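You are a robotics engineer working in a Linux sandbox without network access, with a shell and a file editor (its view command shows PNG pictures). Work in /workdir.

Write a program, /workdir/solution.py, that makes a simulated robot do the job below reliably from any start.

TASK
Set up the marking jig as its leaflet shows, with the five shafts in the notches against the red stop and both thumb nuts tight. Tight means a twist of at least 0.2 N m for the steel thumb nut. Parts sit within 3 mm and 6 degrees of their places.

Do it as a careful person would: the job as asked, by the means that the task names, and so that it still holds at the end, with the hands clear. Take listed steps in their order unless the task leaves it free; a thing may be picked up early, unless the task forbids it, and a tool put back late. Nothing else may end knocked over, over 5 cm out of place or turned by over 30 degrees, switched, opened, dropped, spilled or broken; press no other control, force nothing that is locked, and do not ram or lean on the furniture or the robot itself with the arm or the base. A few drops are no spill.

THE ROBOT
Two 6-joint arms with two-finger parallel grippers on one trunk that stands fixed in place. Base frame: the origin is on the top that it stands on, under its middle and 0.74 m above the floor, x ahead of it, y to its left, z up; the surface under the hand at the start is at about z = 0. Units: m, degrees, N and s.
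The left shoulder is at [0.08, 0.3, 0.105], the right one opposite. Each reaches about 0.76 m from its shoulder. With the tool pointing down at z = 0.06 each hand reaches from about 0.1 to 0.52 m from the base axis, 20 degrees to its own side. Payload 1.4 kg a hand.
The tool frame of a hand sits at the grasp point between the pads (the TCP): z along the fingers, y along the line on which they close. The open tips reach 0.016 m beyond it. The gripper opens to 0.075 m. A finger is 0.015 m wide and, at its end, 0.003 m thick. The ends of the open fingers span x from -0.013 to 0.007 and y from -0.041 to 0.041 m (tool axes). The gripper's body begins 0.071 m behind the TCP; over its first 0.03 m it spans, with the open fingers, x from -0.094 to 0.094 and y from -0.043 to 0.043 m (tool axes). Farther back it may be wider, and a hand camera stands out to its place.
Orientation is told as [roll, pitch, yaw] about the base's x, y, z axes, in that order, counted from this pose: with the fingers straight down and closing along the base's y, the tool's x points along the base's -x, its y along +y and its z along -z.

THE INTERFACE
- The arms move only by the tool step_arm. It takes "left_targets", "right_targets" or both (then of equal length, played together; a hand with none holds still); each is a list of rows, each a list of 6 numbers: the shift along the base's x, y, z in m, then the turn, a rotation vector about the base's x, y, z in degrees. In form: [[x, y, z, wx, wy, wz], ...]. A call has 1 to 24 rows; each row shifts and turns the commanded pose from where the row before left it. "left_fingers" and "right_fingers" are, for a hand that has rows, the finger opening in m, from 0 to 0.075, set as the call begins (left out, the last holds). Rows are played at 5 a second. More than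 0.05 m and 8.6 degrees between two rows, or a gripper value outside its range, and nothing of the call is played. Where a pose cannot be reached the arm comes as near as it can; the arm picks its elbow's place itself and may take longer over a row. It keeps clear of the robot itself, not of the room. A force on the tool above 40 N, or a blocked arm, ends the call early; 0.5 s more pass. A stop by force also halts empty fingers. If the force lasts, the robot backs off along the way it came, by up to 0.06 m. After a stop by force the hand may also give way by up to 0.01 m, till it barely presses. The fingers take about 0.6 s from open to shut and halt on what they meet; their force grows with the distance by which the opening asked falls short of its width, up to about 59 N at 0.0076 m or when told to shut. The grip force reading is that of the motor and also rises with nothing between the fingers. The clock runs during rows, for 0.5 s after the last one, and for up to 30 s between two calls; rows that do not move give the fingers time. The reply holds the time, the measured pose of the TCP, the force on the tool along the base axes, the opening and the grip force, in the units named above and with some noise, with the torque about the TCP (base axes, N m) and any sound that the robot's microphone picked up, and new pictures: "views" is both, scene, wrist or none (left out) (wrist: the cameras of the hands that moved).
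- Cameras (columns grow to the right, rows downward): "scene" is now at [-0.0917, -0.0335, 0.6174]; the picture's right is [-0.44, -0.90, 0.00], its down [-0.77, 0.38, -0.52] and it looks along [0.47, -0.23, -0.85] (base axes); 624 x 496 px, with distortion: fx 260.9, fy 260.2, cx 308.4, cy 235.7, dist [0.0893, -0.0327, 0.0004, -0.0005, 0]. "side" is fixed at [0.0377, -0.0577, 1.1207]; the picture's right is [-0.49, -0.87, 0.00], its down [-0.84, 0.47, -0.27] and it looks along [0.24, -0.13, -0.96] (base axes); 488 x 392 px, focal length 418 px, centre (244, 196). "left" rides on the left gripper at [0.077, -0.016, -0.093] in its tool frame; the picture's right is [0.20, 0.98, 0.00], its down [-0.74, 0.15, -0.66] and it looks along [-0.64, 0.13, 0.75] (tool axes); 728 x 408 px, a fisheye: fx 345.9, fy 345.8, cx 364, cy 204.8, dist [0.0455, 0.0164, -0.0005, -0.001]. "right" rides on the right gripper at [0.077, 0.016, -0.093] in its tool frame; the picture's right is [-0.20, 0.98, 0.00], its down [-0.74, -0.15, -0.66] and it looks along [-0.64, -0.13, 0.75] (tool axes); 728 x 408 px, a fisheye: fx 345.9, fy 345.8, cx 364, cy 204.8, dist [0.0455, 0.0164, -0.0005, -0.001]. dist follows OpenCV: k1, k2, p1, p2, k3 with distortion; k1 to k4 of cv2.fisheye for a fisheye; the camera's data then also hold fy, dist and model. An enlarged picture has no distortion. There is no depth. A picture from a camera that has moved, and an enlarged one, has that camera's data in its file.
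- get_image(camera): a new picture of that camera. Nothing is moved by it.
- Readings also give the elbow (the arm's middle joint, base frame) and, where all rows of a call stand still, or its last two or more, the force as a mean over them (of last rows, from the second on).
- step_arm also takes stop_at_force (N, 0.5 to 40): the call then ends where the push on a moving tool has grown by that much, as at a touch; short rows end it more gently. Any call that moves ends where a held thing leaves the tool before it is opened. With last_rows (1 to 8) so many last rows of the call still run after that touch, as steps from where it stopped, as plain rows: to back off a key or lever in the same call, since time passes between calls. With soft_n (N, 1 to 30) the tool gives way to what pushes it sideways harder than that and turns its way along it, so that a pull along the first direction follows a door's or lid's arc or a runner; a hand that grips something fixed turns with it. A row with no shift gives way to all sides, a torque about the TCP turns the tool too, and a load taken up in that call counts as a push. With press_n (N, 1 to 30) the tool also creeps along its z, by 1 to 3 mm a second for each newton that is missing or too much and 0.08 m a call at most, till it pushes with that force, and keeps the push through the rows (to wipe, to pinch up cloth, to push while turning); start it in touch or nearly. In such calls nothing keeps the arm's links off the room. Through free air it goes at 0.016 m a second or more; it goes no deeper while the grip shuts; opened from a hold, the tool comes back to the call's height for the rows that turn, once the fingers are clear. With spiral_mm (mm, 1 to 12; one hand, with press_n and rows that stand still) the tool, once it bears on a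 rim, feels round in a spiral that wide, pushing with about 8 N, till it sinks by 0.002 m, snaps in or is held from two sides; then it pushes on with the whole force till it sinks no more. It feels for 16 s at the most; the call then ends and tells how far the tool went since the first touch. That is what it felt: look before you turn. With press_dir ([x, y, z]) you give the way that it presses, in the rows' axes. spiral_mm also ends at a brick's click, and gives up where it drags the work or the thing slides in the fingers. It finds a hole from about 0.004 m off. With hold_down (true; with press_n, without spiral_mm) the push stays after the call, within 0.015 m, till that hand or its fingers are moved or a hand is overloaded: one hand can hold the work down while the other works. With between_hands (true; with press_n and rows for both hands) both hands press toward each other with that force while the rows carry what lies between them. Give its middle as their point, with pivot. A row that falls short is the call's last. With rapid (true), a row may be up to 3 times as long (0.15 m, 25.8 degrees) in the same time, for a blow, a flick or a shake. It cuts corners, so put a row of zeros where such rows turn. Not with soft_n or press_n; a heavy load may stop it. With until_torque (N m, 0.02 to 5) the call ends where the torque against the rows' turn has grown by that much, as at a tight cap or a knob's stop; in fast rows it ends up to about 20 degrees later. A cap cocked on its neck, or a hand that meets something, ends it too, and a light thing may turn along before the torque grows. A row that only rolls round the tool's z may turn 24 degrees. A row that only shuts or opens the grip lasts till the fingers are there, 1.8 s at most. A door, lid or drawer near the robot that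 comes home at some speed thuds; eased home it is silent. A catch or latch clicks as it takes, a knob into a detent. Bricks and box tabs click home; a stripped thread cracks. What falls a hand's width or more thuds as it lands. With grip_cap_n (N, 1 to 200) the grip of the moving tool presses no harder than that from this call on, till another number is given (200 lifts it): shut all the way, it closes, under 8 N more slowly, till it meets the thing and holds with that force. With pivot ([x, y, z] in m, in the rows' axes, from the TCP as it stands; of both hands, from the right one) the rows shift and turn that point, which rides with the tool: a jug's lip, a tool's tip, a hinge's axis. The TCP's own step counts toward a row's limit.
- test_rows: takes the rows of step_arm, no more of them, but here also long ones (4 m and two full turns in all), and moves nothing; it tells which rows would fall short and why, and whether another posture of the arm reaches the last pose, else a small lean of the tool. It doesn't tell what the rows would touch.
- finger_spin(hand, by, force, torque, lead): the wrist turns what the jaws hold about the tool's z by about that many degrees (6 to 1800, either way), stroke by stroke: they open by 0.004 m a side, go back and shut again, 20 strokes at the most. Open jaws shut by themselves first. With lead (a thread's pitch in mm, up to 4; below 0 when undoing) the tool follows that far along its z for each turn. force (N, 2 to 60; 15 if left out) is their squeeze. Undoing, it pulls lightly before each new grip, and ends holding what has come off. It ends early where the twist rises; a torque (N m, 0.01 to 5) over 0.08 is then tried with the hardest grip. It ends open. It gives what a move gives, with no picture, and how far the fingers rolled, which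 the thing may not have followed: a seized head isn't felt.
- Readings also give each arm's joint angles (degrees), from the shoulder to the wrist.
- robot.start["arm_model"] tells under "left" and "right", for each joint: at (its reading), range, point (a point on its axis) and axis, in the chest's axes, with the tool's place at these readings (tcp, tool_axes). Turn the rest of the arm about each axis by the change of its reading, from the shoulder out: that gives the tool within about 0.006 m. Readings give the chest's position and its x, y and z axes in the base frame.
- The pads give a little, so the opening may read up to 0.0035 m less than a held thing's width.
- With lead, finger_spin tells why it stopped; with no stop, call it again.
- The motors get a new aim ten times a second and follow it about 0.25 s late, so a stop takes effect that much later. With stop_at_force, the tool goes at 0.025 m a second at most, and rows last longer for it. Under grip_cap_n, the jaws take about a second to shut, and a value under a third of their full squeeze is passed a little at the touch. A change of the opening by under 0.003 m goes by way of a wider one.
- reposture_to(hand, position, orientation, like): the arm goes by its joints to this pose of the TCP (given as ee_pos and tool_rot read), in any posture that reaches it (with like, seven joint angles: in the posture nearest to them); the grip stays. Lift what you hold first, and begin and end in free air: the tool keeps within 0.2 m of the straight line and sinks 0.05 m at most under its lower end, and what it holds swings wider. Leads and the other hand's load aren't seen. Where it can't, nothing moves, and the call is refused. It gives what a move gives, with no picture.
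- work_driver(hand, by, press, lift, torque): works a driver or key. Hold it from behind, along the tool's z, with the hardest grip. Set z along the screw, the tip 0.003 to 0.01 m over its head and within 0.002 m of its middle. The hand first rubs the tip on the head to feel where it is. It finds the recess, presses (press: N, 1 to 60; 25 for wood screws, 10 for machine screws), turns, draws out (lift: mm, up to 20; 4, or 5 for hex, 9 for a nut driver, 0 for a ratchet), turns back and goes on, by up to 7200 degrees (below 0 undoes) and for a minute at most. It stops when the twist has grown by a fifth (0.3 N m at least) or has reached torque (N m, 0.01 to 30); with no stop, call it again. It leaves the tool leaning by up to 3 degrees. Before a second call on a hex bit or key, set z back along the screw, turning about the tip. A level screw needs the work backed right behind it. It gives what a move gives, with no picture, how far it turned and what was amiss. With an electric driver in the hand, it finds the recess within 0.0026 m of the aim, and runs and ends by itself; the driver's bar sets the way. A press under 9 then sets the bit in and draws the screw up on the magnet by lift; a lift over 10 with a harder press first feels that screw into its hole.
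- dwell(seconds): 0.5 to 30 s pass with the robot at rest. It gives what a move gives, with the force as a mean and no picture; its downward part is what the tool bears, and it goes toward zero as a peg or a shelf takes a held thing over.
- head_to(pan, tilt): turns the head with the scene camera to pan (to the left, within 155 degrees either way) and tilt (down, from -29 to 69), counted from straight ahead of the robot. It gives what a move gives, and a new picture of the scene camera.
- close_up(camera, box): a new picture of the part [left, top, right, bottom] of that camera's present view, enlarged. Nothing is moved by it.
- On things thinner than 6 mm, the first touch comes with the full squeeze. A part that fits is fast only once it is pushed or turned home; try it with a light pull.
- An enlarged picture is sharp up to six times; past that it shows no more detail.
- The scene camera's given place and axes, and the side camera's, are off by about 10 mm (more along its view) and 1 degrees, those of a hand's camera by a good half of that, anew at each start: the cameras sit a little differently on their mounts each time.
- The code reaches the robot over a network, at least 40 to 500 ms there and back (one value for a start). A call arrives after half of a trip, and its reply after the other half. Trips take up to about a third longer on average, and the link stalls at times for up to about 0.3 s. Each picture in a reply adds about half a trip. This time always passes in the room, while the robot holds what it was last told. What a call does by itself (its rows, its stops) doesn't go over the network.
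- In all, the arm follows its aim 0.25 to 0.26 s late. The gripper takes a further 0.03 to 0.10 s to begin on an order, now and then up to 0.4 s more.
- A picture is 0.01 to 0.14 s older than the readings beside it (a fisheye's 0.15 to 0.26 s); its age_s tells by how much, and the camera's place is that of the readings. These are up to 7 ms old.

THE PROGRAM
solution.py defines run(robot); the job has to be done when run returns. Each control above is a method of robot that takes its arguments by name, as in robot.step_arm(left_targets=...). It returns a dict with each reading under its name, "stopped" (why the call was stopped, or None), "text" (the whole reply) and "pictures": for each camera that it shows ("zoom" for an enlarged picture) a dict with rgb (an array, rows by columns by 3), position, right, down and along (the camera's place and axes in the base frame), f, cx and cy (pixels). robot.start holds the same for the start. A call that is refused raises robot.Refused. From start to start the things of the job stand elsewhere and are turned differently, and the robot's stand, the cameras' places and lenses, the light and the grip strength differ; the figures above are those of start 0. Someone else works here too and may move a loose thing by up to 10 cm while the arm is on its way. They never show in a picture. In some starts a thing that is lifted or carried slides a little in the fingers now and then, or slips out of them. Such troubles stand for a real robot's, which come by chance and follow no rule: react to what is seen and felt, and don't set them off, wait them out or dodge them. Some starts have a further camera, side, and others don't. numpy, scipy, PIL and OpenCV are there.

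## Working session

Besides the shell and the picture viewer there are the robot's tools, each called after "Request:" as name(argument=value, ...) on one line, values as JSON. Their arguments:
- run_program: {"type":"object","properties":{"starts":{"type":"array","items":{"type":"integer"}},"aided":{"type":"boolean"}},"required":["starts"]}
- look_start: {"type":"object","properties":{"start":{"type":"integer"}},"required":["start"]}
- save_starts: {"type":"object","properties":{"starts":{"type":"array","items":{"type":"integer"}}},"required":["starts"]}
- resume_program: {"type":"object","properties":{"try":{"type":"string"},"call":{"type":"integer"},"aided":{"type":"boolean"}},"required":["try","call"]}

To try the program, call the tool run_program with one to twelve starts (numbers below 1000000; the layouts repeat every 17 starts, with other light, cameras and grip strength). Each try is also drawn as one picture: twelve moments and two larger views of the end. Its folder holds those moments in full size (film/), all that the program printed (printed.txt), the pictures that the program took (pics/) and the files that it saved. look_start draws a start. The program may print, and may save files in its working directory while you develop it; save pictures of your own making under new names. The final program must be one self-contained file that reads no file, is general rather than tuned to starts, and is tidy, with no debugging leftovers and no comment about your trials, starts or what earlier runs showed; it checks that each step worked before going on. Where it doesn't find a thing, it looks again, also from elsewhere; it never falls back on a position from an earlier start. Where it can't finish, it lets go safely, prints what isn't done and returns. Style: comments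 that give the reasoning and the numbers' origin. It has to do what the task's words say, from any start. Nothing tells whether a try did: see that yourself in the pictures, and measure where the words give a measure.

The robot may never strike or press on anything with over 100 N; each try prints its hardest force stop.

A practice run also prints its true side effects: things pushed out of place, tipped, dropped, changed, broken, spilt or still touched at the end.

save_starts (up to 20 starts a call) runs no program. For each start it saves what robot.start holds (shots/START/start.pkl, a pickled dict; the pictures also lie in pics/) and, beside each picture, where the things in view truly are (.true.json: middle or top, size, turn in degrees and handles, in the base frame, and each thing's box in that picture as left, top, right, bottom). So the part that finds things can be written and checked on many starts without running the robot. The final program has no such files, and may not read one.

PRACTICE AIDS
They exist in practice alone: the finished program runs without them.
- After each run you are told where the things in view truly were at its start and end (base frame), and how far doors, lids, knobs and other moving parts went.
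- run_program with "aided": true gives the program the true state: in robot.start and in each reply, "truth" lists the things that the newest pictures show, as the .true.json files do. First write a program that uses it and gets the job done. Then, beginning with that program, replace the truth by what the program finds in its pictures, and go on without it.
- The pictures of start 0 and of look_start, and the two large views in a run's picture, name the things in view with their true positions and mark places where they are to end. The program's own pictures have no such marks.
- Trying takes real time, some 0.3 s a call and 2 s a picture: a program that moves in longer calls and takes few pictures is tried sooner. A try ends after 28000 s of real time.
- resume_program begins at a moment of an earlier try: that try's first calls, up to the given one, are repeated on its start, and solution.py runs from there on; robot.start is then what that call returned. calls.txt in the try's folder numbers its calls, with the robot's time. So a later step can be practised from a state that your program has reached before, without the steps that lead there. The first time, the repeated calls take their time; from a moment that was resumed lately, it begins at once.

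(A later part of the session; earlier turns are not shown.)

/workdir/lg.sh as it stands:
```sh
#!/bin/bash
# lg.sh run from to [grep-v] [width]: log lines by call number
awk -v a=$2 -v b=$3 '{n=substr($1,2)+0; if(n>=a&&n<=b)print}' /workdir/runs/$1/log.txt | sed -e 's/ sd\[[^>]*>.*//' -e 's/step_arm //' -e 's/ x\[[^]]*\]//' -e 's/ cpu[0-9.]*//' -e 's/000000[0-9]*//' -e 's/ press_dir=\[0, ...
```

```bash
cd /workdir; cat src/i_plan.py
```

```text
# ---------------------------------------------------------------------------
# Planning: which hand takes a part, how, and whether it has to be put down on
# the way, to turn it over or to pass it to the other hand.
# ---------------------------------------------------------------------------

DEEP, TIP = (-1, 8), (1, 12)
GRIPS = {    # the point of the part (x, z) that is held, the point of the pad (x, z) on it, the cost
    "dowel": [((0, 10), DEEP, 0), ((0, 12), TIP, 0.4), ((0, 10), (1, 13.5), 1), ((0, 10), (-2, 14), 1.2)],
    "sleeve": [((0, 7), DEEP, 0), ((0, 5), (-1, 9.5), 0.1), ((0, 7), TIP, 0.5)],
    "nut": [((0, 4), (0, 9), 0), ((0, 3), (0, 11.5), 0.3), ((0, 2), (3, 11.5), 0.5), ((0, 2), (-2, 12), 0.5)],
    "shaft": [((0, along), pad, (along / 30) ** 2 + cost) for along in (0, 12, 24, 36)
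              for pad, cost in (((1, 11.5), 0), ((1, 13), 0.3), ((-2, 13.5), 0.7))],
    # A long part that is held off its middle tries to turn in the pads.
    "stop": [((along, 3), DEEP, (along / 25) ** 2) for along in (0, -15, 15, -30, 30)],
    "rail": [((along, height), DEEP, (along / 25) ** 2 + 0.1 * (height + 0.5))
             for along in (0, -16, 16, -32, 32) for height in (-0.5, 2.5)],
    "bar": [((along, height), (1, 11.5), (along / 25) ** 2 + 0.3 * height)
            for along in (0, -15, 15, -30, 30) for height in (0, 2)],
}
GAP = 5    # mm between a pad and the part, as the fingers come and go


def girth(part):
    """The part's width between the pads, in mm. A long one that has fallen on its side is taken by its height."""
    sideways = abs(part.local[1, 2] if isinstance(part.parent, Hand) else part.T[2, 1]) > 0.7
    return round(np.ptp(part.shape.hull[:, 2 if sideways and part.kind not in RODS else 1]) / MM)


def opening_for(part):
    return (girth(part) + 2 * GAP) * MM


@functools.cache
def holds(kind):
    """The tool's poses in a part's frame, their costs, and the turns that leave the part as it is."""
    poses, costs = [], []
    for angle, ((x, z), (u, w), cost) in itertools.product(np.arange(-180, 180, 7.5), GRIPS[kind]):
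        poses.append(pose((x * MM, 0, z * MM)) @ turned(1, angle * DEG) @ DOWN @ pose((-u * MM, 0, -w * MM)))
        costs.append(cost)
    turns = turned(2, np.arange(0, 360, 15 if kind in RODS else 180) * DEG)
    if kind not in ("nut", "rail", "bar"):
        turns = np.concatenate([turns, turns @ turned(0, np.pi)])
    return np.array(poses), np.array(costs), turns


@functools.cache
def hand_points(opening):
    return np.vstack([fingers_shape(opening).skin(5 * MM), SHAPES["palm"].skin(16 * MM),
                      SHAPES["camera"].skin(16 * MM), SHAPES["wrist"].skin(45 * MM)])


def levelled(kind, T):
    """A rod is the same after any turn about its axis: this turns its y level."""
    return T @ turned(2, np.arctan2(T[2, 1], T[2, 0])) if kind in RODS else T


class Leg(NamedTuple):
    cost: float
    hand: Hand
    part: Body
    grip: np.ndarray      # the tool's pose in the part's frame
    goal: np.ndarray      # the part's pose when it is let go
    topple: np.ndarray    # how it then moves by itself on the bench; None if the goal is its seat


def sweeps(costs):
    """From the costs at each heading (the last axis but one), the worst on clockwise strokes of 0 to 12 headings."""
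    return np.maximum.accumulate([np.roll(costs, steps, -2) for steps in range(13)])


class Planner:
    LEG = 2.0    # what one more leg costs, where a lean of 40 degrees costs 1

    def __init__(self, bench, part):
        self.bench, self.part, self.kind, self.hands = bench, part, part.kind, bench.rig.hands
        self.terrain = bench.terrain(part)

    def rate(self, hand, tools, rise, tipping=False):
        """The cost of each pose of the tool; it must be reached from rise above."""
        costs, width = np.full(len(tools), np.inf), girth(self.part)
        # The fingers come straight down, so they must close nearly level.
        steady = (tools[:, 2, 2] < -np.cos(54 * DEG)) & (np.abs(tools[:, 2, 1]) < np.sin(18 * DEG))
        some = np.flatnonzero(steady | tipping)
        q = hand.posture(tools[some])
        leeway = np.minimum(hand.leeway(tools[some]), hand.leeway(shifted(tools[some], rise * Z))).min(1)
        costs[some] = ((np.arccos(-tools[some, 2, 2].clip(-1, 1)) / (40 * DEG)) ** 2 + 8 * tools[some, 2, 1] ** 2
                       + 0.6 * np.maximum(1 - leeway / (8 * DEG), 0) ** 2 + 0.05 * q[:, 5] ** 2)
        # Swivelled inward by over 80 degrees, the arm gets so near the mast that the robot often halts it.
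        costs[some] += np.maximum(-np.sign(hand.arm.base[1]) * q[:, 0] / DEG - 78, 0) ** 2 / 100
        costs[some[leeway < 0]] = np.inf
        # What went wrong once may have been chance. The oftener it did, the more another way is sought.
        costs += 0.25 * sum((np.linalg.norm(tools[:, :3, 3] - T[:3, 3], axis=1) < 25 * MM)
                            & ((tools[:, :3, :3] * T[:3, :3]).sum((1, 2)) > 1 + 2 * np.cos(25 * DEG))
                            for which, T in self.bench.failures if which is hand) ** 2
        corners = np.vstack([fingers_shape(width).hull, SHAPES["palm"].hull, SHAPES["camera"].hull])
        some = np.flatnonzero(costs < np.inf)
        costs[some[self.terrain.room(apply(tools[some], corners), 2).min(1) < -0.5 * MM]] = np.inf
        some = np.flatnonzero(costs < np.inf)
        points = apply(tools[some], hand_points(width + 2 * GAP))
        # As a last resort the tips may graze what lies under them, since the arm is soft.
        for margin, height, cost in ((12, 0.9, 0.2), (6, 0.9, 0.8), (2, 0.9, 3), (2, -0.5, np.inf)):
            tight = self.terrain.room(points, margin).min(1) < height * MM
            some, points = some[tight], points[tight]
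            costs[some] += cost
        return costs

    def fits(self, hand, tool, rise):
        """Whether a pose of the tool that has changed a little since it was planned will still do."""
        points = apply(tool, hand_points(girth(self.part) + GAP))
        leeway = hand.leeway(np.array([tool, shifted(tool, rise * Z)])).min()
        return leeway > -3 * DEG and self.terrain.room(points, -1).min() > -MM

    def table(self, T, rise):
        """The tool's poses on a part at T, by heading and hold, and their costs for each hand."""
        poses, _, turns = holds(self.kind)
        tools = levelled(self.kind, T) @ turns[:, None] @ poses
        return tools, np.array([self.rate(hand, tools.reshape(-1, 4, 4), rise).reshape(tools.shape[:2])
                                for hand in self.hands])

    def options(self, T, rise, turning=False):
        """For each hand and hold, the least cost of holding the part at T, and the tool's pose for that."""
        tools, costs = self.table(T, rise)
        if turning:
            costs = sweeps(costs)[2]
        return costs.min(1), tools[costs.argmin(1), np.arange(tools.shape[1])]

    def stroke(self, T):
        """The hand, its grip and the angle for turning a nut at T."""
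        tools, costs = self.table(T, 0)
        # The shorter a stroke, the more of them it takes.
        costs = sweeps(costs + holds(self.kind)[1])[1:] + 6 / np.arange(1, 13)[:, None, None, None]
        best = np.unravel_index(costs.argmin(), costs.shape)
        if costs[best] == np.inf:
            raise Trouble("no hand can turn the nut")
        return self.hands[best[1]], inverse(T) @ tools[best[2:]], (best[0] + 1) * 15 * DEG

    def spots(self):
        """Free places on the bench: two for both hands and two for each."""
        terrain = self.bench.terrain()
        spots = np.array([(x, y, 0) for x in np.arange(0.1, 0.5, 0.01) for y in np.arange(-0.5, 0.5, 0.01)])
        radii = np.array([np.linalg.norm(spots - hand.arm.base, axis=1) for hand in self.hands])
        awkward = np.maximum(np.abs(radii - 0.33) - 0.1, 0)
        # The fingers want 7 cm of bare bench around them, a leaning wrist 20 cm to what is tall.
        bare, open_ = (terrain.away(height)[tuple(terrain.cells(spots))] * MM for height in (0, 150))
        room, chosen = np.minimum(bare, 0.07) + 0.3 * np.minimum(open_, 0.2), []
        for merit in (room - awkward.max(0), room - awkward[0], room - awkward[1]) * 2:
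            for spot in chosen:
                merit = np.where(np.linalg.norm(spots - spot, axis=1) < 0.06, -1, merit)
            chosen.append(spots[merit.argmax()])
        return chosen

    def stations(self):
        """Poses in which the part may be let go on the bench, each with that in which it ends."""
        shape, found = self.part.shape, []
        for spot, (tilt, ends) in itertools.product(self.spots(), RESTS.get(self.kind, [(0, 0)])):
            round_ = self.kind in RODS and tilt % 180 == 0
            for heading in [0] if round_ else range(0, 360 if self.kind == "nut" else 180, 30):
                pair = [turned(2, heading * DEG) @ turned(1, angle * DEG) for angle in (tilt, ends)]
                pair = [shifted(T, spot - apply(T, shape.hull)[:, 2].min() * Z) for T in pair]
                if self.terrain.room(apply(pair[0], shape.skin(6 * MM)), 12).min() > -MM:
                    found.append(pair)
        return found

    def picks(self):
        return self.options(self.part.T, 25 * MM)

    def arrival(self, seat):
        """As options, at the seat. Fitting is finer work than taking, so what is awkward there counts more.

        If need be, a sleeve is let go some mm early and slides down the rest of its stud.
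        """
        costs, tools = np.inf, 0
        for early in (0, 15, 30) if seat.kind == "sleeve" else (0,):
            T = shifted(self.bench.plate.T @ seat.T, early * MM * Z)
            rates, poses = self.options(T, (seat.travel + 8 - early) * MM, seat.kind == "nut")
            rates = 1.5 * rates + early / 7
            costs, tools = np.minimum(rates, costs), np.where((rates <= costs)[..., None, None], poses, tools)
        return costs, tools

    def leg(self, drops, onward, topples):
        """The best first leg to one of drops, from where it costs onward to the end."""
        totals = self.picks[0] + holds(self.kind)[1] + np.array([costs for costs, _ in drops]) + onward[:, None, None]
        drop, side, hold = np.unravel_index(totals.argmin(), totals.shape)
        grip = inverse(self.part.T) @ self.picks[1][side, hold]
        goal = drops[drop][1][side, hold] @ inverse(grip)
        return Leg(totals.min(), self.hands[side], self.part, grip, goal, topples[drop])

    def direct(self, seat):
        return self.leg([self.arrival(seat)], np.zeros(1), [None])

    def roundabout(self, seat=None):
        """The first leg of the cheapest way over up to three stations; with no seat, of the way to any."""
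        if self.kind not in RODS and (self.part.T @ holds(self.kind)[2])[:, 2, 2].max() < 0.7:
            return self.righting()
        if self.picks[0].min() == np.inf or not self.stations:
            return Leg(np.inf, None, self.part, None, None, None)
        drops, onward = [self.options(T, 15 * MM) for T, _ in self.stations], np.zeros(len(self.stations))
        stays = [np.allclose(T, ends) for T, ends in self.stations]
        drops = [(costs + 0.5 * (not stay), tools) for (costs, tools), stay in zip(drops, stays)]    # else it may roll
        if seat:
            again = np.array([drop[0] if stay else self.options(ends, 25 * MM)[0] for drop, stay, (_, ends)
                              in zip(drops, stays, self.stations)]) + holds(self.kind)[1] + self.LEG
            between = np.array([(again + costs).min((1, 2)) for costs, _ in drops]).T
            onward = (again + self.arrival(seat)[0]).min((1, 2))
            for _ in range(2):
                onward = np.minimum(onward, (between + onward).min(1))
        return self.leg(drops, onward, [ends @ inverse(T) for T, ends in self.stations])

    def righting(self):
        """The leg that tips a fallen long part a quarter turn toward upright.

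        It is held by its top 6 mm, so that no finger gets under its lower edge, and is let go
        7 degrees past its balance on that edge.
        """
        shape, T = self.part.shape, self.part.T
        quarters = round(np.arctan2(T[2, 1], T[2, 2]) / (np.pi / 2))
        lying, sense = turned(0, quarters * np.pi / 2), -np.sign(quarters)
        _, width, height = np.ptp(apply(lying, shape.hull), axis=0)
        tipped, ends = turned(0, sense * np.array([np.arctan2(width, height) + 7 * DEG, np.pi / 2])) @ lying
        edge = shape.hull[apply(tipped, shape.hull)[:, 2].argmin()] * [0, 1, 1]
        tipped, ends = tipped @ pose(-edge), ends @ pose(-edge)
        grips = np.array([inverse(lying) @ pose((along * MM, 0, height / 2 - 6 * MM)) @ turned(1, lean * DEG)
                          @ turned(2, flip) @ DOWN @ pose((-MM, 0, -15.8 * MM))
                          for along in ((-16, 16) if self.kind == "rail" else (0,))    # beside the middle notch
                          for lean in range(-30, 31, 15) for flip in (0, np.pi)])
        places = np.array([pose((x, y, 0)) @ turned(2, heading * DEG) for x in np.arange(0.12, 0.5, 0.04)
                           for y in np.arange(-0.6, 0.61, 0.04) for heading in range(0, 360, 20)])
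        places = places[self.terrain.room(apply(places @ tipped, shape.skin(10 * MM)), 20).min(1) > -MM]
        best = Leg(np.inf, None, self.part, None, None, None)
        for hand in self.hands:
            near = places[np.abs(np.linalg.norm(places[:, :3, 3] - hand.arm.base, axis=1) - 0.33) < 0.12]
            for grip, cost in zip(grips, self.rate(hand, T @ grips, 25 * MM)):
                if cost < np.inf and len(near):
                    # The lower finger opens against the bench and lifts the soft arm by so much.
                    costs = cost + self.rate(hand, shifted(near @ tipped @ grip, 6 * MM * Z), 15 * MM, True)
                    goal, rest = near[costs.argmin()] @ np.array([tipped, ends])
                    if costs.min() < best.cost:
                        best = Leg(costs.min(), hand, self.part, grip, goal, rest @ inverse(goal))
        return best

    def aside(self, hand):
        """The leg that puts down what hand holds, however it has come to lie in the fingers."""
        grip, legs = inverse(self.part.local), []
        for T, ends in self.stations:
            goals = T @ holds(self.kind)[2]
            costs = self.rate(hand, goals @ grip, 15 * MM)
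            legs.append(Leg(costs.min(), hand, self.part, grip, goals[costs.argmin()], ends @ inverse(T)))
        # Failing all else, it goes down as it hangs.
        spot = min(self.spots(), key=lambda spot: abs(np.linalg.norm(spot - hand.arm.base) - 0.33))
        tool = shifted(turned(2, np.arctan2(*(spot - hand.arm.base)[1::-1])) @ DOWN, spot)
        depth = max(-apply(tool @ self.part.local, self.part.shape.hull)[:, 2].min(), 18 * MM)
        legs.append(Leg(1e3, hand, self.part, grip, shifted(tool, depth * Z) @ self.part.local, np.eye(4)))
        return min(legs, key=lambda leg: leg.cost)


# The tilts at which a rod may be let go, and at which it then ends. A sleeve rights itself from 30 degrees. A nut's
# centre of mass lies 2.5 mm toward its head: it rights itself from 32, and from under 118 falls onto hub and rim.
RESTS = {"dowel": [(0, 0), (90, 90)], "sleeve": [(0, 0), (18, 0), (90, 90)], "shaft": [(90, 90)],
         "nut": [(0, 0), (18, 0), (104, 58), (180, 180)]}
```

```bash
cd /workdir; cat src/j_move.py
```

```text
# ---------------------------------------------------------------------------
# Getting about. One arm works at a time; the other is folded up out of the
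# head's view.
# ---------------------------------------------------------------------------

FOLDED = np.array([0, -54, 102, 22, 0, 0]) * DEG
DRAWN_IN = np.array([0, -20, 110, 60, 0, 0]) * DEG    # the hand near its shoulder, a quarter of a metre up


def swivelled(posture, q):
    return np.r_[q[0], posture[1:5], q[5]]


def raised(hand, T, rise):
    """The posture with the tool rise over T. Higher up, the wrist's range makes it lean outward."""
    wrist = (apply(T, WRIST) - hand.arm.base) * [1, 1, 0]
    out, nearest = unit(wrist), min(np.linalg.norm(wrist), 0.2)
    for lean in np.arange(0, 80, 2) * DEG:
        leaning = twisted(T, np.r_[rise * Z - 0.03 * lean * out, lean * np.cross(out, Z)])
        # The wrist must keep off the swivel's axis, or the arm would swing round.
        leaning = shifted(leaning, max(nearest - (apply(leaning, WRIST) - hand.arm.base) @ out, 0) * out)
        if hand.leeway(leaning)[:4].min() > -2 * DEG:
            break
    return hand.aim(leaning).clip(LOWEST - 3 * DEG, HIGHEST + [0, 0, 0, 3 * DEG, 0, DEG])


def plumb(hand, T, low, high):
    """The postures on the way from low over T to high over it."""
    return [raised(hand, T, rise) for rise in np.linspace(low, high, int(abs(high - low) / 0.025) + 2)]


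class Pilot:
    def __init__(self, bench):
        self.bench, self.rig = bench, bench.rig

    @staticmethod
    def outline(hand):
        """Points all over the hand and what it holds, in the tool's frame."""
        points = hand_points(10 * int(hand.width / MM / 10 + 1))
        return np.vstack([points, apply(hand.held.local, hand.held.shape.skin(6 * MM))]) if hand.held else points

    def safest(self, hand, ways):
        """The first of ways that is clear, else the clearest. Each is a way up, across and down.

        Till the hand has seen the bench it keeps farther off.
        """
        doubt = hand.motion(hand.T[:3, 3])[:3]
        margins = (3, 12 if np.trace(doubt @ self.rig.belief.P @ doubt.T) < (12 * MM) ** 2 else 25)
        terrain, rated = self.bench.terrain(), []
        for up, across, down in ways:
            postures = np.vstack([np.linspace(a, b, int(np.abs(b - a).max() / (2 * DEG)) + 2)
                                  for a, b in itertools.pairwise(up[-1:] + across + down[:1])])
            links = hand.stand @ np.array(hand.arm.links(postures + hand.errors[:6]))
            points = np.hstack([apply(links[-1], self.outline(hand)), apply(links[2], SHAPES["elbow"].hull)])
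            risks = [(terrain.room(points, margin).min(1) < margin * MM).sum() for margin in margins]
            rated.append((risks, up[1:] + across + down))
            if not any(risks):
                break
        return hand.rows(min(rated, key=lambda way: way[0])[1])

    def climb(self, hand, T, height):
        """How far the tool must rise from T for its lowest point to be at height."""
        return max(height - apply(T, self.outline(hand))[:, 2].min(), 0)

    def travel(self, hand, T, rise, opening=None):
        """Up, across at the lowest height that is clear, and down to rise over T."""
        def ways():
            for height in np.arange(0.04, 0.2, 0.02):
                up = plumb(hand, hand.T, 0, self.climb(hand, hand.T, height))
                down = plumb(hand, T, max(self.climb(hand, T, height), rise), rise)
                yield up, [], down
            for posture in (DRAWN_IN, FOLDED):
                yield up, [swivelled(posture, q) for q in (up[-1], down[0])], down

        self.fold(*[other for other in self.rig.hands if other is not hand])
        if self.folded(hand):
            self.rig.play({hand: hand.rows([DRAWN_IN])}, opening)
        self.rig.play({hand: self.safest(hand, ways()) + [STILL]}, opening)
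        hand.strain[:] = 0
        if np.linalg.norm(hand.T[:3, 3] - hand.tool(raised(hand, T, rise))[:3, 3]) > 35 * MM:
            raise Trouble(f"the {hand.name} hand did not get there")

    @staticmethod
    def folded(hand):
        return np.abs(hand.q - FOLDED).max() < 12 * DEG

    def fold(self, *hands):
        def ways(hand):
            for posture, height in itertools.product((DRAWN_IN, FOLDED), np.arange(0.06, 0.2, 0.02)):
                up = plumb(hand, hand.T, 0, self.climb(hand, hand.T, height))
                yield up, [swivelled(posture, up[-1])], [posture, FOLDED]

        rows = {hand: self.safest(hand, ways(hand)) for hand in hands if not self.folded(hand)}
        if rows:
            self.rig.play(rows)
        for hand in rows:
            hand.strain[:] = 0
            if not self.folded(hand):    # it has stuck where it keeps clear of itself, so it goes by its joints
                hand.reposture(DRAWN_IN)
                self.rig.play({hand: hand.rows([FOLDED])})
```

```bash
cd /workdir; cat src/k_job.py src/z_run.py
```

```text
# ---------------------------------------------------------------------------
# The job.
# ---------------------------------------------------------------------------

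def ends(kind, T):
    """The corners of a part at T; of a rod, which may turn about its axis, the two ends of that."""
    return apply(T, SHAPES[kind].hull * ([0, 0, 1] if kind in RODS else 1))


def nearest(part, T):
    """Of all poses in which part would be the same as at T, the one nearest to its own."""
    return max(T @ holds(part.kind)[2], key=lambda same: np.sum(same[:3, :3] * part.T[:3, :3]))


def misfit(part, T):
    """How far the part's ends are from where they are at T."""
    return np.linalg.norm(ends(part.kind, part.T) - ends(part.kind, nearest(part, T)), axis=1).max()


DOWNWARD = [0, 0, -1]


class Job:
    ATTEMPTS = 14    # for one seat; passing a part on or turning it over takes up to four
    TWIST = 0.42     # N m

    def __init__(self, robot):
        self.rig = Rig(robot)
        self.belief, self.bench = self.rig.belief, Bench(self.rig)
        self.pilot = Pilot(self.bench)
        self.tight = set()        # the seats of the nuts that have borne the twist
        self.rehearsed = set()    # the hands that have seen the jig from near
        self.attempted = []       # the hands and tool poses of the present attempt
        self.surveyed = False     # whether that attempt began with a look over the whole bench

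    # -- looking --

    def survey(self, pan=0, kinds=KINDS):
        self.pilot.fold(*self.rig.hands)
        view = self.rig.head.overview(pan)
        self.bench.survey(view, kinds)
        if pan == 0:
            self.bench.chart(view)

    def seek(self, kind):
        """Looks for a missing thing with the head, ahead and aside, then from above with the hands' cameras."""
        known = len(self.bench.all(kind))
        for pan in (0, -35, 35):
            self.survey(pan, ("plate", kind))
            if len(self.bench.all(kind)) > known:
                return
        for hand, swivel, reach in itertools.product(self.rig.hands, range(-70, 71, 35), (0.2, 0.36)):
            tool = pose(hand.arm.base) @ turned(2, swivel * DEG) @ pose((reach, 0, 0.12)) @ DOWN
            if self.bench.terrain().room(apply(tool, hand_points(40)), 25).min() > 25 * MM:
                self.pilot.travel(hand, tool, 0, WIDE)
                picture = hand.picture()
                self.bench.orient(View(picture, hand, hand.mount), None)
                self.bench.discover(Overview([picture], hand, hand.mount @ inverse(camera_pose(picture))), kind)
                if len(self.bench.all(kind)) > known:
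                    return
        raise Trouble(f"no {kind} is in sight")

    def look(self, hand, target=None, identify=False):
        """A picture by the hand's camera. It tells where the hand is, and how the held part lies in it."""
        view, part = hand.view(), hand.held
        if part:
            self.feel(hand, part)
            if identify and part.kind == "nut":
                self.bench.identify(view, part)
            self.belief.loosen(part, spread((0.3, 0.05, 0.5), (0.2, 1, 0.2)))
            # It slips in the plane of the pads, and mostly downward.
            slip = spread((1.2, 0.3, 1.2), (0.5, 5, 0.5), hand.T[:3, :3]) + spread((0, 0, 4), 0)
            seen = self.bench.sight(view, part, 0.45, slip)
            if seen.support < 0.45 and seen.count > 60 and self.bench.sight(view, part, 0.45, 9 * slip).support < 0.45:
                raise Trouble(f"the {part.kind} is not seen in the fingers")
        if not self.bench.orient(view, target):
            raise Trouble("the things under the hand are not as they were")
        return view

    def shows(self, view, thing, drift, jump):
        """Whether view shows the thing, give or take its usual drift or a rare jump."""
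        self.belief.rehang(thing, thing.parent, drift)
        return self.bench.sight(view, thing, 0.45, jump).support >= 0.45

    def look_at_jig(self, hand):
        plate = self.bench.plate
        view = self.look(hand, plate)
        if not self.shows(view, plate, spread(0.3, 0.1), spread((6, 6, 0.5), (0.2, 0.2, 3))):
            raise Trouble("the plate is not where it was")
        return view

    def look_at(self, hand, part):
        view = self.look(hand, part)
        if part.kind == "nut":
            self.bench.identify(view, part)
        if not self.shows(view, part, spread((1.2, 1.2, 0.3), (0.4, 0.4, 1)), spread((8, 8, 1.5), (4, 4, 10))):
            self.bench.disbelieve(part)
            raise Trouble(f"the {part.kind} is not where it was")

    @staticmethod
    def feel(hand, part):
        """The pads give by up to 3.5 mm."""
        if not -4.5 < hand.width / MM - girth(part) < 2.5:
            raise Trouble(f"the fingers are {hand.width / MM:.0f} mm apart on the {part.kind}")

    # -- taking and setting down --

    def approach(self, hand, part, grip):
        """Brings the open hand to 25 mm over its grip. False if the looks on the way call for another grip."""
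        planned = part.T @ grip
        self.pilot.travel(hand, planned, 0.08, opening_for(part))
        for near in (False, True):
            if near:
                hand.play(hand.rows([raised(hand, part.T @ grip, 25 * MM)]) + [STILL])
            self.look_at(hand, part)
            changed = np.linalg.norm(twist_to(planned, part.T @ grip)[3:]) > 15 * DEG
            if changed or not near and self.bench.stale and not self.surveyed:
                return False
        return Planner(self.bench, part).fits(hand, part.T @ grip, 20 * MM)

    def grasp(self, hand, part, tool):
        hand.settle(tool, 1.5 * MM)
        hand.grip(0)
        try:
            self.feel(hand, part)
        except Trouble:
            self.withdraw(hand, hand.width + 2 * GAP * MM)
            raise

    @staticmethod
    def withdraw(hand, opening):
        hand.grip(opening)
        hand.forget(1, 1.5 * hand.SLACK)
        if abs(hand.T[2, 1]) > 0.5:    # one finger is under the part
            hand.slide(shifted(hand.T, -20 * MM * hand.T[:3, 2]), 0.2)
        hand.play(hand.rows(plumb(hand, hand.T, 0, 35 * MM)[1:], 0.6) + [STILL])

    def fast(self, hand):
        """Whether a light pull leaves the held part where it is; else the hand ends some 10 mm higher.

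        The arm pulls with about 0.4 N for each mm that it is sent on, half that when the hand leans, and
        the long parts weigh 4 N. At the end of a joint's range it does not rise either, but does not pull.
        """
        start, sent = hand.T[2, 3], 0
        for pull in (20 * MM if hand.held.kind in RODS else 30 * MM, 15 * MM):
            pulls, sent = self.lower(hand, -pull)[hand.name + "_ft_force"][2] < -4, sent + pull
            if hand.T[2, 3] - start > 3.5 * MM:
                return False
            if pulls:
                break
        self.lower(hand, sent - 4 * MM)
        return pulls

    def lift(self, hand):
        """Lifts the held part by 25 mm, unless it is fast where it is."""
        part, goal = hand.held, hand.tool(raised(hand, hand.T, 25 * MM))
        if self.fast(hand):
            self.let_go(hand)
            for seat in SEATS:
                if seat.kind == part.kind == "nut" and misfit(part, self.bench.plate.T @ seat.T) < 12 * MM:
                    self.put_on_stud(part, seat)
            raise Trouble(f"the {part.kind} does not come away")
        hand.settle(goal, 4 * MM)

    def pick(self, hand, part, grip):
        hand.settle(shifted(part.T @ grip, 25 * MM * Z), 3 * MM)
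        self.grasp(hand, part, part.T @ grip)
        self.belief.rehang(part, hand, spread((0.3, 1.2, 0.3), (1.5, 1, 1), hand.T[:3, :3]))
        hand.held = part
        # What rises within 8 cm of a turret's axis, or 11 cm beside it, is caught. So it is drawn out first.
        for turret in self.bench.turrets:
            offsets = (apply(part.T, part.shape.skin(6 * MM)) - turret.T[:3, 3]) * [1, 1, 0]
            out = min(offsets - offsets.clip(-30 * MM, 30 * MM) * Y, key=np.linalg.norm)
            if np.linalg.norm(out) < 90 * MM and not self.bench.on_plate(part):
                hand.slide(shifted(hand.T, 100 * MM * unit(out) - out + 10 * MM * Z), 0.25)
        self.lift(hand)
        hand.forget(1, 1.5 * hand.SLACK)
        if part.kind == "dowel":    # over the board it is easily mistaken for the hole it has left
            self.feel(hand, part)
        else:
            self.look(hand, identify=True)

    def let_go(self, hand):
        part, hand.held = hand.held, None
        self.belief.rehang(part, None, spread(0.7, 1))
        self.withdraw(hand, max(opening_for(part), hand.width + GAP * MM))

    def set_down(self, leg):
        hand, part = leg.hand, leg.part
        self.pilot.travel(hand, leg.goal @ inverse(part.local), 0.05)
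        self.look(hand)
        hand.settle(shifted(leg.goal, 8 * MM * Z) @ inverse(part.local), MM)
        self.lower(hand, 10 * MM)
        self.let_go(hand)
        part.T = leg.topple @ nearest(part, leg.goal)
        self.look_at(hand, part)

    # -- fitting --

    def hover(self, hand, local):
        """Brings the held part to this pose in the plate's frame.

        Friction leaves it about 1 mm off, by chance, so it takes tries.
        """
        part = hand.held
        for tolerance in (None, 2, None, 0.8, 0.8, 1, 1, 1.3, 1.3, 1.6):
            goal = self.bench.plate.T @ local
            off = np.linalg.norm((ends(part.kind, part.T) - ends(part.kind, goal)) * [1, 1, 0.4], axis=1).max() / MM
            if tolerance is None:
                self.look_at_jig(hand)
            elif off > 8 and 1 <= tolerance < 2:
                raise Trouble(f"the {part.kind} is held up over the jig")
            elif off > tolerance:
                hand.slide(goal @ inverse(part.local))

    @staticmethod
    def lower(hand, depth):
        return hand.slide(shifted(hand.T, -depth * Z), 0.25)

    @staticmethod
    def press(hand, force, **options):
        hand.play([STILL] * 4, press_n=force, press_dir=DOWNWARD, **options)

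    def bring(self, hand, local, rise):
        """Carries the held part to rise over a pose in the plate's frame."""
        part, plate = hand.held, self.bench.plate
        self.pilot.travel(hand, plate.T @ local @ inverse(part.local), rise + 0.035)
        self.hover(hand, shifted(local, rise * Z))
        if not Planner(self.bench, part).fits(hand, plate.T @ local @ inverse(part.local), 0):
            raise Trouble(f"the {part.kind} does not fit as it lies in the fingers")

    def insert(self, hand, local, seat):
        """Sets the held part into its holes or onto its pins, as far down as local."""
        part, plate = hand.held, self.bench.plate
        early = local[2, 3] - seat.T[2, 3]
        travel = seat.travel * MM - early

        def height():
            return (inverse(plate.T) @ part.T)[2, 3] - local[2, 3]

        def height_when_in():
            """A camera leaves doubt along its line of sight; what is in its holes is not off sideways."""
            off, doubt = part.at - (plate.T @ local)[:3, 3], self.belief.between(part, plate)
            return height() - doubt[2, :2] @ np.linalg.solve(doubt[:2, :2] + (0.4 * MM) ** 2 * np.eye(2), off[:2])

        self.bring(hand, local, travel + 4 * MM)
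        for _ in range(3):
            self.lower(hand, min(height() + 2 * MM, 13 * MM))
            for options in ({"force": 6}, {"force": 10, "spiral_mm": 4}):
                if height() > travel - 4 * MM:
                    self.press(hand, **options)
            if height() < travel - 4 * MM:
                if height() > 2 * MM:
                    self.lower(hand, height())
                if early > 5 * MM:
                    return
                for force in (5, 14):
                    self.press(hand, force)
                    hand.forget(1, 2 * hand.SLACK)    # the push bends the arm
                    self.look_at_jig(hand)
                    if height_when_in() < 2.5 * MM:
                        return
            hand.relax()
            hand.settle(shifted(hand.T, (travel + 8 * MM - height()) * Z), 3 * MM)
            self.hover(hand, shifted(local, (travel + 4 * MM) * Z))
        raise Trouble(f"the {part.kind} does not go home")

    def lay(self, hand, local):
        """Lays the held shaft into its notches. It meets the stop just before, since friction in
        the notches would hold it against the soft arm."""
        toward = self.bench.plate.T[:3, 1]
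        self.bring(hand, shifted(local, -6 * MM * Y), 6 * MM)
        hand.slide(shifted(hand.T, -3 * MM * Z), 0.15)
        # Sent 3 mm too far, the arm pushes with about 1 N; more would tilt the stop on its dowels.
        gap = ((self.bench.plate.T @ local)[:3, 3] - hand.held.at) @ toward
        hand.slide(shifted(hand.T, (gap + 3 * MM) * toward), 0.15)
        hand.slide(shifted(hand.T, -6 * MM * Z), 0.15)

    def sits(self, part, seat):
        """Takes the part as fitted if it is seen well within the task's 3 mm of its seat.

        A shaft has to reach the stop too, which has a millimetre of play on its dowels.
        """
        plate = self.bench.plate
        short = part.kind == "shaft" and apply(inverse(plate.T), part.at)[1] < seat.T[1, 3] - 1.5 * MM
        if part.kind != "nut" and misfit(part, plate.T @ seat.T) < 2.5 * MM and not short:
            self.belief.rehang(part, plate, spread(0.1, 0.1))
            part.seat = seat
        return bool(part.seat)

    def confirm(self, hand, part, seat):
        """Looks at a part that was let go in its seat. There it can only be a little off, or too high."""
        plate = self.bench.plate
        part.parent, part.T = plate, nearest(part, plate.T @ seat.T)
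        self.belief.enrol(part, spread(0.1, 0.1))
        drift = spread((0.7, 2 if part.kind == "shaft" else 0.7, 2), 0.7, plate.T[:3, :3])
        if not self.shows(self.look(hand, part), part, drift, spread(3, 4)):
            self.bench.remove(part)
            raise Trouble(f"the {part.kind} is not in its seat")
        self.sits(part, seat)

    # -- the thumb nuts --

    def swing(self, hand, seat, angle, **options):
        """Turns the tool about the seat's stud; below 0 is clockwise."""
        stud = self.bench.plate.T @ seat.T
        count = int(abs(angle) / (7.9 * DEG)) + 1
        tools = stud @ turned(2, np.linspace(0, angle, count + 1)[1:]) @ inverse(stud) @ hand.T
        return hand.play(hand.rows([hand.aim(T) for T in tools], 1.15) + [STILL], **options)

    def start_nut(self, hand, local, seat):
        """Sets the held nut on the tip of its stud and turns it a little, till the thread holds it."""
        nut, rise = hand.held, (seat.travel + 4) * MM
        self.bring(hand, local, rise)
        for options in ({}, {}, {"spiral_mm": 3}, {}, {"spiral_mm": 4}):
            self.lower(hand, 7 * MM)
            self.press(hand, 3, **options)
            self.swing(hand, seat, -30 * DEG, press_n=3, press_dir=DOWNWARD)
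            if self.fast(hand):
                self.let_go(hand)
                self.put_on_stud(nut, seat)
                return
            self.lower(hand, -8 * MM)
            self.swing(hand, seat, 30 * DEG)
            self.hover(hand, shifted(local, rise * Z))
        raise Trouble("the nut does not catch its thread")

    def put_on_stud(self, nut, seat):
        nut.seat, nut.parent, nut.local = seat, self.bench.plate, shifted(seat.T, seat.travel * MM * Z)
        self.belief.enrol(nut, spread((0.1, 0.1, 1), 0.1))

    def wring(self, hand, seat, angle):
        """Turns the nut on in small steps, and returns the twist that it is read to bear.

        Up to 0.15 N m of that is the joints' friction, so TWIST leaves room over the task's 0.2. The pads
        slip round a tight nut at about as much, and would creep off it in a longer stroke.
        """
        twists = [0]
        while np.mean(twists[-2:]) < self.TWIST and 6 * DEG * len(twists) <= min(angle, 45 * DEG):
            twists.append(self.swing(hand, seat, -6 * DEG)[hand.name + "_ft_torque"][2])
        return np.mean(twists[-2:])

    def tighten(self, nut, seat):
        """Runs the nut down stroke by stroke. The strokes go round the stud, so the hand may lean."""
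        hand, grip, angle = Planner(self.bench, nut).stroke(nut.T)

        def height():
            """Over its seat, by a new look."""
            if not self.shows(self.look_at_jig(hand), nut, spread((0.02, 0.02, 1), 0.02), spread((0.3, 0.3, 3), 0.3)):
                raise Trouble("the nut is not seen on its stud")
            return nut.local[2, 3] - seat.T[2, 3]

        self.attempted += [(hand, nut.T @ grip)]
        self.pilot.travel(hand, nut.T @ grip, 0.06, opening_for(nut))
        height()
        hand.play(hand.rows([raised(hand, nut.T @ grip, 25 * MM)]) + [STILL])
        left, snug = height(), nut.local[2, 3] - seat.T[2, 3] < 0.5 * MM
        for done in np.arange(0, 9 * 360 * DEG, angle):    # the thread is six turns long
            self.grasp(hand, nut, nut.T @ grip)
            start, twist = hand.T, 0
            if snug:
                twist = self.wring(hand, seat, angle)
                snug = twist > 0.25
            else:
                snug = bool(self.swing(hand, seat, -angle, until_torque=0.3)["stopped"])
            hand.grip(opening_for(nut))
            if twist >= self.TWIST and left < 2.5 * MM:
                self.tight.add(seat)
                break
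            self.swing(hand, seat, np.linalg.norm(twist_to(hand.T, start)[3:]))
            left = height()
            if done > 3 * 360 * DEG and left > (seat.travel - 1) * MM:
                nut.seat = None    # it never caught, and is to be set on anew
                break
            if twist >= self.TWIST and left >= 2.5 * MM:
                raise Trouble("the nut binds before it is down")
        self.withdraw(hand, opening_for(nut))

    # -- the order of things --

    def plan(self, seat):
        """The next leg: of a part for this seat, or of one that is in the way."""
        bench, home = self.bench, self.bench.plate.T @ seat.T
        if not any(part.kind == seat.kind for part in bench.loose):
            self.seek(seat.kind)
        wanted = [part for part in bench.loose if part.kind == seat.kind]
        strays = [part for part in bench.loose if bench.on_plate(part)]
        there = [part for part in wanted if misfit(part, home) < 10 * MM]
        waiting = [part for part in strays if part in wanted and any(
            other.kind == part.kind and misfit(part, bench.plate.T @ other.T) < 10 * MM for other in SEATS)]
        fallen = [part for part in strays if part not in waiting]
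        neighbours = [other for other in bench.loose if any(
            other is not part and part.shape.distance(apply(inverse(part.T) @ other.T, other.shape.skin(4 * MM))).min()
            < 30 * MM for part in wanted)]
        for parts, goal in (([part for part in fallen if part not in wanted], None), (there, seat),
                            ([part for part in fallen if part in wanted], seat),
                            ([part for part in wanted if part not in waiting], seat),
                            ([other for part in wanted for other in bench.burdens(part)], None),
                            (neighbours, None)):
            planners = [Planner(bench, part) for part in parts if not bench.burdens(part)]
            legs = [planner.direct(goal) for planner in planners if goal]
            if all(leg.cost > Planner.LEG + 0.8 for leg in legs):
                legs += [planner.roundabout(goal) for planner in planners]
            if any(leg.cost < np.inf for leg in legs):
                return min(legs, key=lambda leg: leg.cost)
        if bench.embolden(wanted):
            return self.plan(seat)
        raise Trouble(f"no hand can get at a {seat.kind}")

    def carry_out(self, leg, seat):
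        hand, part = leg.hand, leg.part
        local = inverse(self.bench.plate.T) @ leg.goal
        if leg.topple is None and hand not in self.rehearsed:
            # Till a hand has been there, its joints' offsets leave it open whether it reaches the seat.
            self.rehearsed.add(hand)
            self.pilot.travel(hand, leg.goal @ leg.grip, 0.07, opening_for(part))
            self.look_at_jig(hand)
            return
        self.attempted += [(hand, part.T @ leg.grip)]
        if not self.approach(hand, part, leg.grip) or part.kind == seat.kind and self.sits(part, seat):
            return
        self.pick(hand, part, leg.grip)
        self.attempted += [(hand, leg.goal @ leg.grip)]
        if leg.topple is not None:
            self.set_down(leg)
        elif part.kind == "nut":
            self.start_nut(hand, local, seat)
        else:
            if part.kind == "shaft":
                self.lay(hand, local)
            else:
                self.insert(hand, local, seat)
            self.let_go(hand)
            self.confirm(hand, part, seat)

    def unload(self, hand):
        """Puts down whatever the hand still holds, however that has come to lie in the fingers."""
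        part = hand.held
        with contextlib.suppress(Trouble):    # if the part has fallen out, the robot tells that by a stop
            hand.grip(0)
        if hand.width < 2 * MM:
            hand.held = None
            self.bench.remove(part)
            return
        self.lift(hand)
        leg = Planner(self.bench, part).aside(hand)
        self.pilot.travel(hand, leg.goal @ leg.grip, 0.04)
        if not self.bench.orient(hand.view(), None):
            raise Trouble("the free place is not as it was")
        # A long part may hang askew. The pads bear 0.4 N m, so 8 N on its end turn it flat.
        hand.play([STILL] * 24, press_n=2 if part.kind in RODS else 8, press_dir=DOWNWARD)
        self.let_go(hand)
        self.bench.remove(part)

    def free_hands(self):
        for hand in self.rig.hands:
            try:
                hand.relax()
                if hand.held:
                    self.unload(hand)
            except Trouble:
                if hand.held:
                    self.survey()
                    self.unload(hand)
        self.pilot.fold(*self.rig.hands)

    def recover(self):
        """Frees the hands and looks at everything anew."""
        self.free_hands()
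        for hand in self.rig.hands:
            if hand.mount is hand.nominal and not hand.calibrate():
                self.pilot.travel(hand, hand.tool(DRAWN_IN), 0)
                if not hand.calibrate():
                    raise Trouble(f"the {hand.name} camera does not see its fingers")
        self.survey()
        if not self.bench.all("plate"):
            self.seek("plate")
        self.bench.stale = False

    def occupant(self, seat):
        return next((part for part in self.bench.things if part.seat == seat), None)

    def undone(self, seats=SEATS):
        return [seat for seat in seats if not self.occupant(seat) or seat.kind == "nut" and seat not in self.tight]

    def fill(self, seats):
        """Works at the first seat that is not done, till all are or one has had all its attempts."""
        attempts = collections.Counter()
        while self.undone(seats) and attempts[seat := self.undone(seats)[0]] < self.ATTEMPTS:
            attempts[seat] += 1
            self.attempted, self.surveyed = [], self.bench.stale
            try:
                if self.bench.stale:
                    self.recover()
                if self.occupant(seat):
                    self.tighten(self.occupant(seat), seat)
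                else:
                    self.carry_out(self.plan(seat), seat)
            except Trouble as trouble:
                print(f"At the {seat.kind}: {trouble}.")
                self.bench.failures += self.attempted[-1:]
                self.bench.stale = True
        return not self.undone(seats)

    def work(self):
        if self.fill([seat for seat in SEATS if seat.kind not in ("bar", "nut")]):
            for shaft in self.bench.all("shaft"):    # one may have been nudged as the next was laid
                shaft.seat = None
            if self.fill(SEATS):
                self.tight.remove(SEATS[-2])    # the second nut may have eased the first
                self.fill(SEATS)

    def finish(self):
        """Leaves the hands empty and clear, and tells what is not done."""
        try:
            self.free_hands()
        except Trouble as trouble:
            print(f"While clearing the hands: {trouble}.")
        for kind, count in collections.Counter(seat.kind for seat in self.undone()).items():
            print(f"Not done: {count} x {kind}.")
        if not self.undone():
            print("The jig is set up and both nuts are tight.")


def run(robot):
    job = Job(robot)
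    job.work()
    job.finish()
```

```bash
cd /workdir; ./lg.sh 031_start70 91 112 'orient\|see [a-z]* s' 250; cat src/c_shapes.py | head -120
```

```text
[91] SAVED leg
[91] LEG stop right cost9.9 last=False from[414 -308 7] tilt0 to[321 -598 16] tilt69 grip[1 17 0]
[92] . f=0.038 r12[66.9 0.2 -329.2 -0.5 81.1 0.4] ->[315.5 -300.0 184.2][-0.4 -30.1 0.3] F[-3 -0 -4] M[0.04 -0.09 0.09] w37.9 
[93] . f=0.038 r8[110.2 15.8 -81.7 -0.2 29.7 2.9] ->[425.6 -286.3 99.5][0.1 -0.4 2.9] F[-2 0 -0] M[-0.03 0.02 -0.01] w37.9 
[94] look tool[415.2 -309.9 101.1] stop@plate[146.2 100.1 7.8] z[0.992 0.125 -0.004] TRUE[146.0 100.0 8.0] tilt90
[95] .  r3[-1.0 2.4 -52.0 0.2 0.0 0.2] ->[425.0 -283.9 51.7][0.3 -0.3 3.1] F[0 1 0] M[-0.03 0.04 0.02] w37.9 
[96] PICK
[96] look tool[414.7 -307.2 53.3] stop@plate[146.3 100.1 7.5] z[0.992 0.124 -0.001] TRUE[146.0 100.0 8.0] tilt90
[97] .  r2[-0.1 -1.7 -4.5 -0.4 -0.1 -0.2] ->[424.5 -285.0 46.0][0.3 -0.3 3.0] F[2 -0 1] M[-0.01 0.07 0.00] w37.9 
[98] .  r4[-0.2 0.6 -24.7 -0.1 -0.0 0.1] ->[424.5 -284.0 22.5][0.3 -0.6 3.1] F[-1 0 0] M[-0.02 -0.03 -0.01] w37.9 
[99] . f=0.0 r3 ->[424.3 -284.4 22.0][-0.1 -0.5 3.1] F[-2 -0 1] M[0.06 -0.03 -0.02] w27.4 
[100] .  r7[1.1 -0.1 33.9 0.0 -0.5 0.0] ->[425.3 -284.1 44.9][0.0 0.1 3.1] F[-1 0 -2] M[-0.03 -0.01 -0.01] w27.4 
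[101] see stop* s0.94 n186 z1.1 off[0.3 0.1 0.7 -0.3 -0.5 0.1]
[101] SET_DOWN
[101] look tool[415.4 -307.3 46.5] held[0.5 -0.0 16.7] z[-0.00 -1.00 -0.00] stop@plate[145.7 100.9 30.0] z[0.992 0.126 0.005] TRUE[145.0 101.0 30.0] tilt90
[102] .  r14[-85.2 -281.4 18.8 -68.2 7.1 -25.6] ->[341.5 -563.5 65.5][-66.9 -4.5 -20.3] F[-0 0 -2] M[0.04 0.01 0.01] w27.4 
[103] see stop* s0.95 n186 z0.3 off[-0.0 -0.1 -0.0 -0.1 0.0 0.0]
[103] look tool[325.8 -583.3 70.0] held[0.5 -0.0 16.8] z[-0.00 -1.00 -0.00] stop@plate[438.2 13.2 63.2] z[0.366 -0.130 0.921] TRUE[433.0 14.0 61.0] tilt24
[104] .  r5[-0.4 -0.1 -40.3 -1.5 1.1 -0.5] ->[340.7 -563.2 25.9][-68.5 -3.9 -20.6] F[6 -1 -3] M[0.05 -0.04 0.00] w27.4 
[105] .  r2[1.5 -2.3 -0.7 -0.2 -0.0 0.0] ->[340.4 -565.5 23.9][-68.7 -3.8 -20.8] F[-3 0 0] M[0.09 -0.08 0.02] w27.4 
[106] .  r2[1.0 0.9 1.9 -0.0 -0.4 0.2] ->[343.2 -565.3 25.3][-68.7 -4.2 -20.8] F[1 -1 -1] M[0.01 -0.02 -0.02] w27.4 
[107] .  r3[-0.9 0.3 -13.3 0.2 0.5 -0.0] ->[342.1 -565.6 18.7][-69.7 -4.2 -20.5] F[-2 1 1] M[0.09 0.01 0.04] w27.4 
[107] LET_GO
[108] . f=0.0324 r3 ->[342.0 -567.5 25.7][-71.2 -3.8 -20.5] F[-0 -0 1] M[-0.07 0.06 -0.02] w32.5 
[109] .  r5[8.1 18.2 7.7 0.1 -0.2 0.1] ->[348.5 -549.8 30.3][-71.1 -4.2 -20.4] F[-2 -0 0] M[-0.01 0.03 0.02] w32.5 
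[110] .  r3[0.5 -0.1 37.9 -0.1 -0.5 -0.0] ->[348.0 -548.7 63.4][-70.7 -3.8 -20.5] F[0 -1 -2] M[-0.02 -0.01 -0.01] w32.5 
[111] TROUBLE the stop is not where it was
[111] RECOVER
[111] SAVED recover
[111] look tool[332.9 -568.8 68.4] stop@plate[433.4 15.5 13.7] z[0.001 -0.001 1.000] TRUE[447.0 10.0 8.0] tilt90
[112] .  r24[-17.0 250.2 304.4 49.9 -100.3 40.5] ->[333.8 -298.2 365.8][1.5 -76.4 -0.8] F[-1 -1 -2] M[-0.04 -0.04 0.09] w32.5 


# The sizes were measured by laying these models over enlarged pictures.
HOLES = [(-45, 53), (45, 53)]
STUDS = [(-104, -5), (104, -5)]
PIN_ROWS = (19, -29)
BOARD_HOLES = list(itertools.product((-58, 58), (-28, 28)))
PLATE_TOP, STUD_TOP = 16, 66


def plate_shape():
    shape = Shape().box(244, 134, 2.2, PLATE_TOP)
    for x, y in HOLES:
        shape.ring(x, y, PLATE_TOP, 6).ring(x, y, PLATE_TOP, 4.1)
    for x, y in itertools.product((-81, 81), PIN_ROWS):
        shape.rod(x, y, PLATE_TOP, 28.5, 3, (None, 1.5))
    for x, y in STUDS:
        shape.rod(x, y, PLATE_TOP, STUD_TOP, 3.9, (None, 1.3))
    return shape


def board_shape():
    """It has holes for the dowels at one end and pegs at the other; room is left for pegs at both."""
    shape = Shape().box(168, 104, 0.7, 14)
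    for y in (-28, 28):
        shape.rod(0, y, 14, 21.5, 3.4, (None, 0))
    for x, y in BOARD_HOLES:
        shape.block((x - 2.5, x + 2.5), (y - 2.5, y + 2.5), (14, 21))
    return shape


def leaflet_shape():
    """An A3 sheet that leans back by 30 degrees from its lower edge, with a frame printed 8.4 mm inside."""
    section = [(0, 0), (0, 2), (148, 259), (152, 257), (152, 0)]
    shape = Shape().solid([(x, y, z) for x, z in section for y in (-210, 210)])
    for inset in (0, 8.4):
        corners = [(297, 210 - inset), (inset, 210 - inset), (inset, inset - 210), (297, inset - 210)]
        shape.line(*[(0.5 * up, y, 2.1 + 0.866 * up) for up, y in corners])
    return shape


@functools.cache
def fingers_shape(opening):
    """Two pointed wedges, so many mm apart. Their far sides (-x) flare out toward the motor.

    Each section gives z, the x of the far side and the thickness, as seen and as felt against a stud.
    """
    sections = [(15.8, -4.3, 2.8), (1.7, -16.6, 5.3), (-11.4, -30, 7.6), (-42, -66, 20.4), (-50, -92, 23.2),
                (-62, -94, 25)]
    seen = [(-16.6, 0, 1.7), (-4.3, 0, 15.6), (6.6, 0, 15.8), (6.6, 2.8, 15.8), (6.7, 7.6, -11.4),
            (6.8, 22.8, -47.8)]
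    shape = Shape()
    for side in (-1, 1):
        shape.line(*[(x, side * (y + opening / 2), z) for x, y, z in seen])
        for pair in itertools.pairwise(sections):
            shape.solid([(x, side * (y + opening / 2), z) for z, far, thick in pair
                         for x, y in itertools.product((far, 6.7), (0, thick))])
    return shape


class Seat(NamedTuple):
    kind: str
    place: tuple     # of the part's middle in the plate's frame, in mm
    travel: float    # how many mm the part goes straight down after it first meets the jig

    @property
    def T(self):
        return pose(np.array(self.place) * MM) @ turned(0, np.pi / 2 * (self.kind == "shaft"))


SEATS = [    # in the order of the leaflet's steps 2 to 8; step 1, the plate, is in place
    *[Seat("dowel", (x, y, 22), 11) for x, y in HOLES],
    Seat("stop", (0, 53, 30), 23),
    *[Seat("rail", (0, y, 27), 13) for y in PIN_ROWS],
    *[Seat("sleeve", (x, y, 31.5), 50) for x, y in STUDS],
    *[Seat("shaft", (x, -4.2, 39.8), 5) for x in NOTCHES],
    Seat("bar", (0, -5, 51.3), 19),
    *[Seat("nut", (x, y, 66.8), 7) for x, y in STUDS],
]

SHAPES = {
    "plate": plate_shape(),
    "board": board_shape(),
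    "rack": Shape().box(168, 78, 0.7, 4).comb(168, 30, 38, 4, 17.5, 6).comb(168, -38, -30, 4, 17.5, 6),
    "stop": Shape().box(160, 15, -14, 14),
    "rail": Shape().comb(180, -8, 8, -11, 11, 7).ring(-81, 0, 11, 4.2).ring(81, 0, 11, 4.2),
    "bar": Shape().box(232, 20.1, -4, 5.5).block((-80, 80), (-8, 8), (-6, -4)),    # a pad bears on the shafts
    "shaft": Shape().rod(0, 0, -50, 50, 6, (1, 1)),
    "dowel": Shape().rod(0, 0, -16.4, 16.4, 4, (0.4, 0.4)),    # 34 long, but its ends are domed
    "sleeve": Shape().rod(0, 0, -15.5, 15.5, 9, (0.4, 0.4)),
    "nut": Shape().rod(0, 0, -1.5, 9.5, 12.8).rod(0, 0, -9.5, -1.5, 7.5),
    "leaflet": leaflet_shape(),
    # The robot's own parts, rounded up.
    "palm": Shape().block((-96, 8), (-45, 45), (-200, -62)),
    "camera": Shape().block((8, 96), (-42, 42), (-125, -69)),
    "wrist": Shape().block((-104, 16), (-55, 55), (-290, -200)),
    "elbow": Shape().block((-50, 50), (-50, 50), (-50, 50)),
    "foot": Shape().block((-38, 38), (-104, 104), (0, 2)),
    "turret": Shape().block((-42, 48), (-36, 36), (0, 136)),
    # What the robot keeps its hand out of, around its turret and foot; test_rows tells where.
    "sweep": Shape().rod(0, 0, 0, 118, 66).rod(0, 0, 0, 126, 52).rod(0, 0, 0, 138, 38).solid(
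        [(x, side * y, z) for x in (-44, 44) for side in (-1, 1) for y, z in ((110, 0), (110, 20), (70, 70))]),
    "upper arm": Shape().block((-32, 32), (-36, 36), (-30, 300)),
    "mast": Shape().rod(12, 0, 0, 25, 54).solid(
        [(x + dx, y, z) for x, z in ((10, 25), (-90, 450)) for dx in (-32, 32) for y in (-32, 32)]),
}
for end, face in itertools.product((-1, 1), repeat=2):
    SHAPES["stop"].ring(45 * end, 0, 14 * face, 4.5)
    SHAPES["bar"].ring(104 * end, 0, 1 + 5 * face, 5)
for face in (-1, 1):
    SHAPES["sleeve"].ring(0, 0, 15.5 * face, 4.6)
    SHAPES["nut"].ring(0, 0, 9.5 * face, 5)
```

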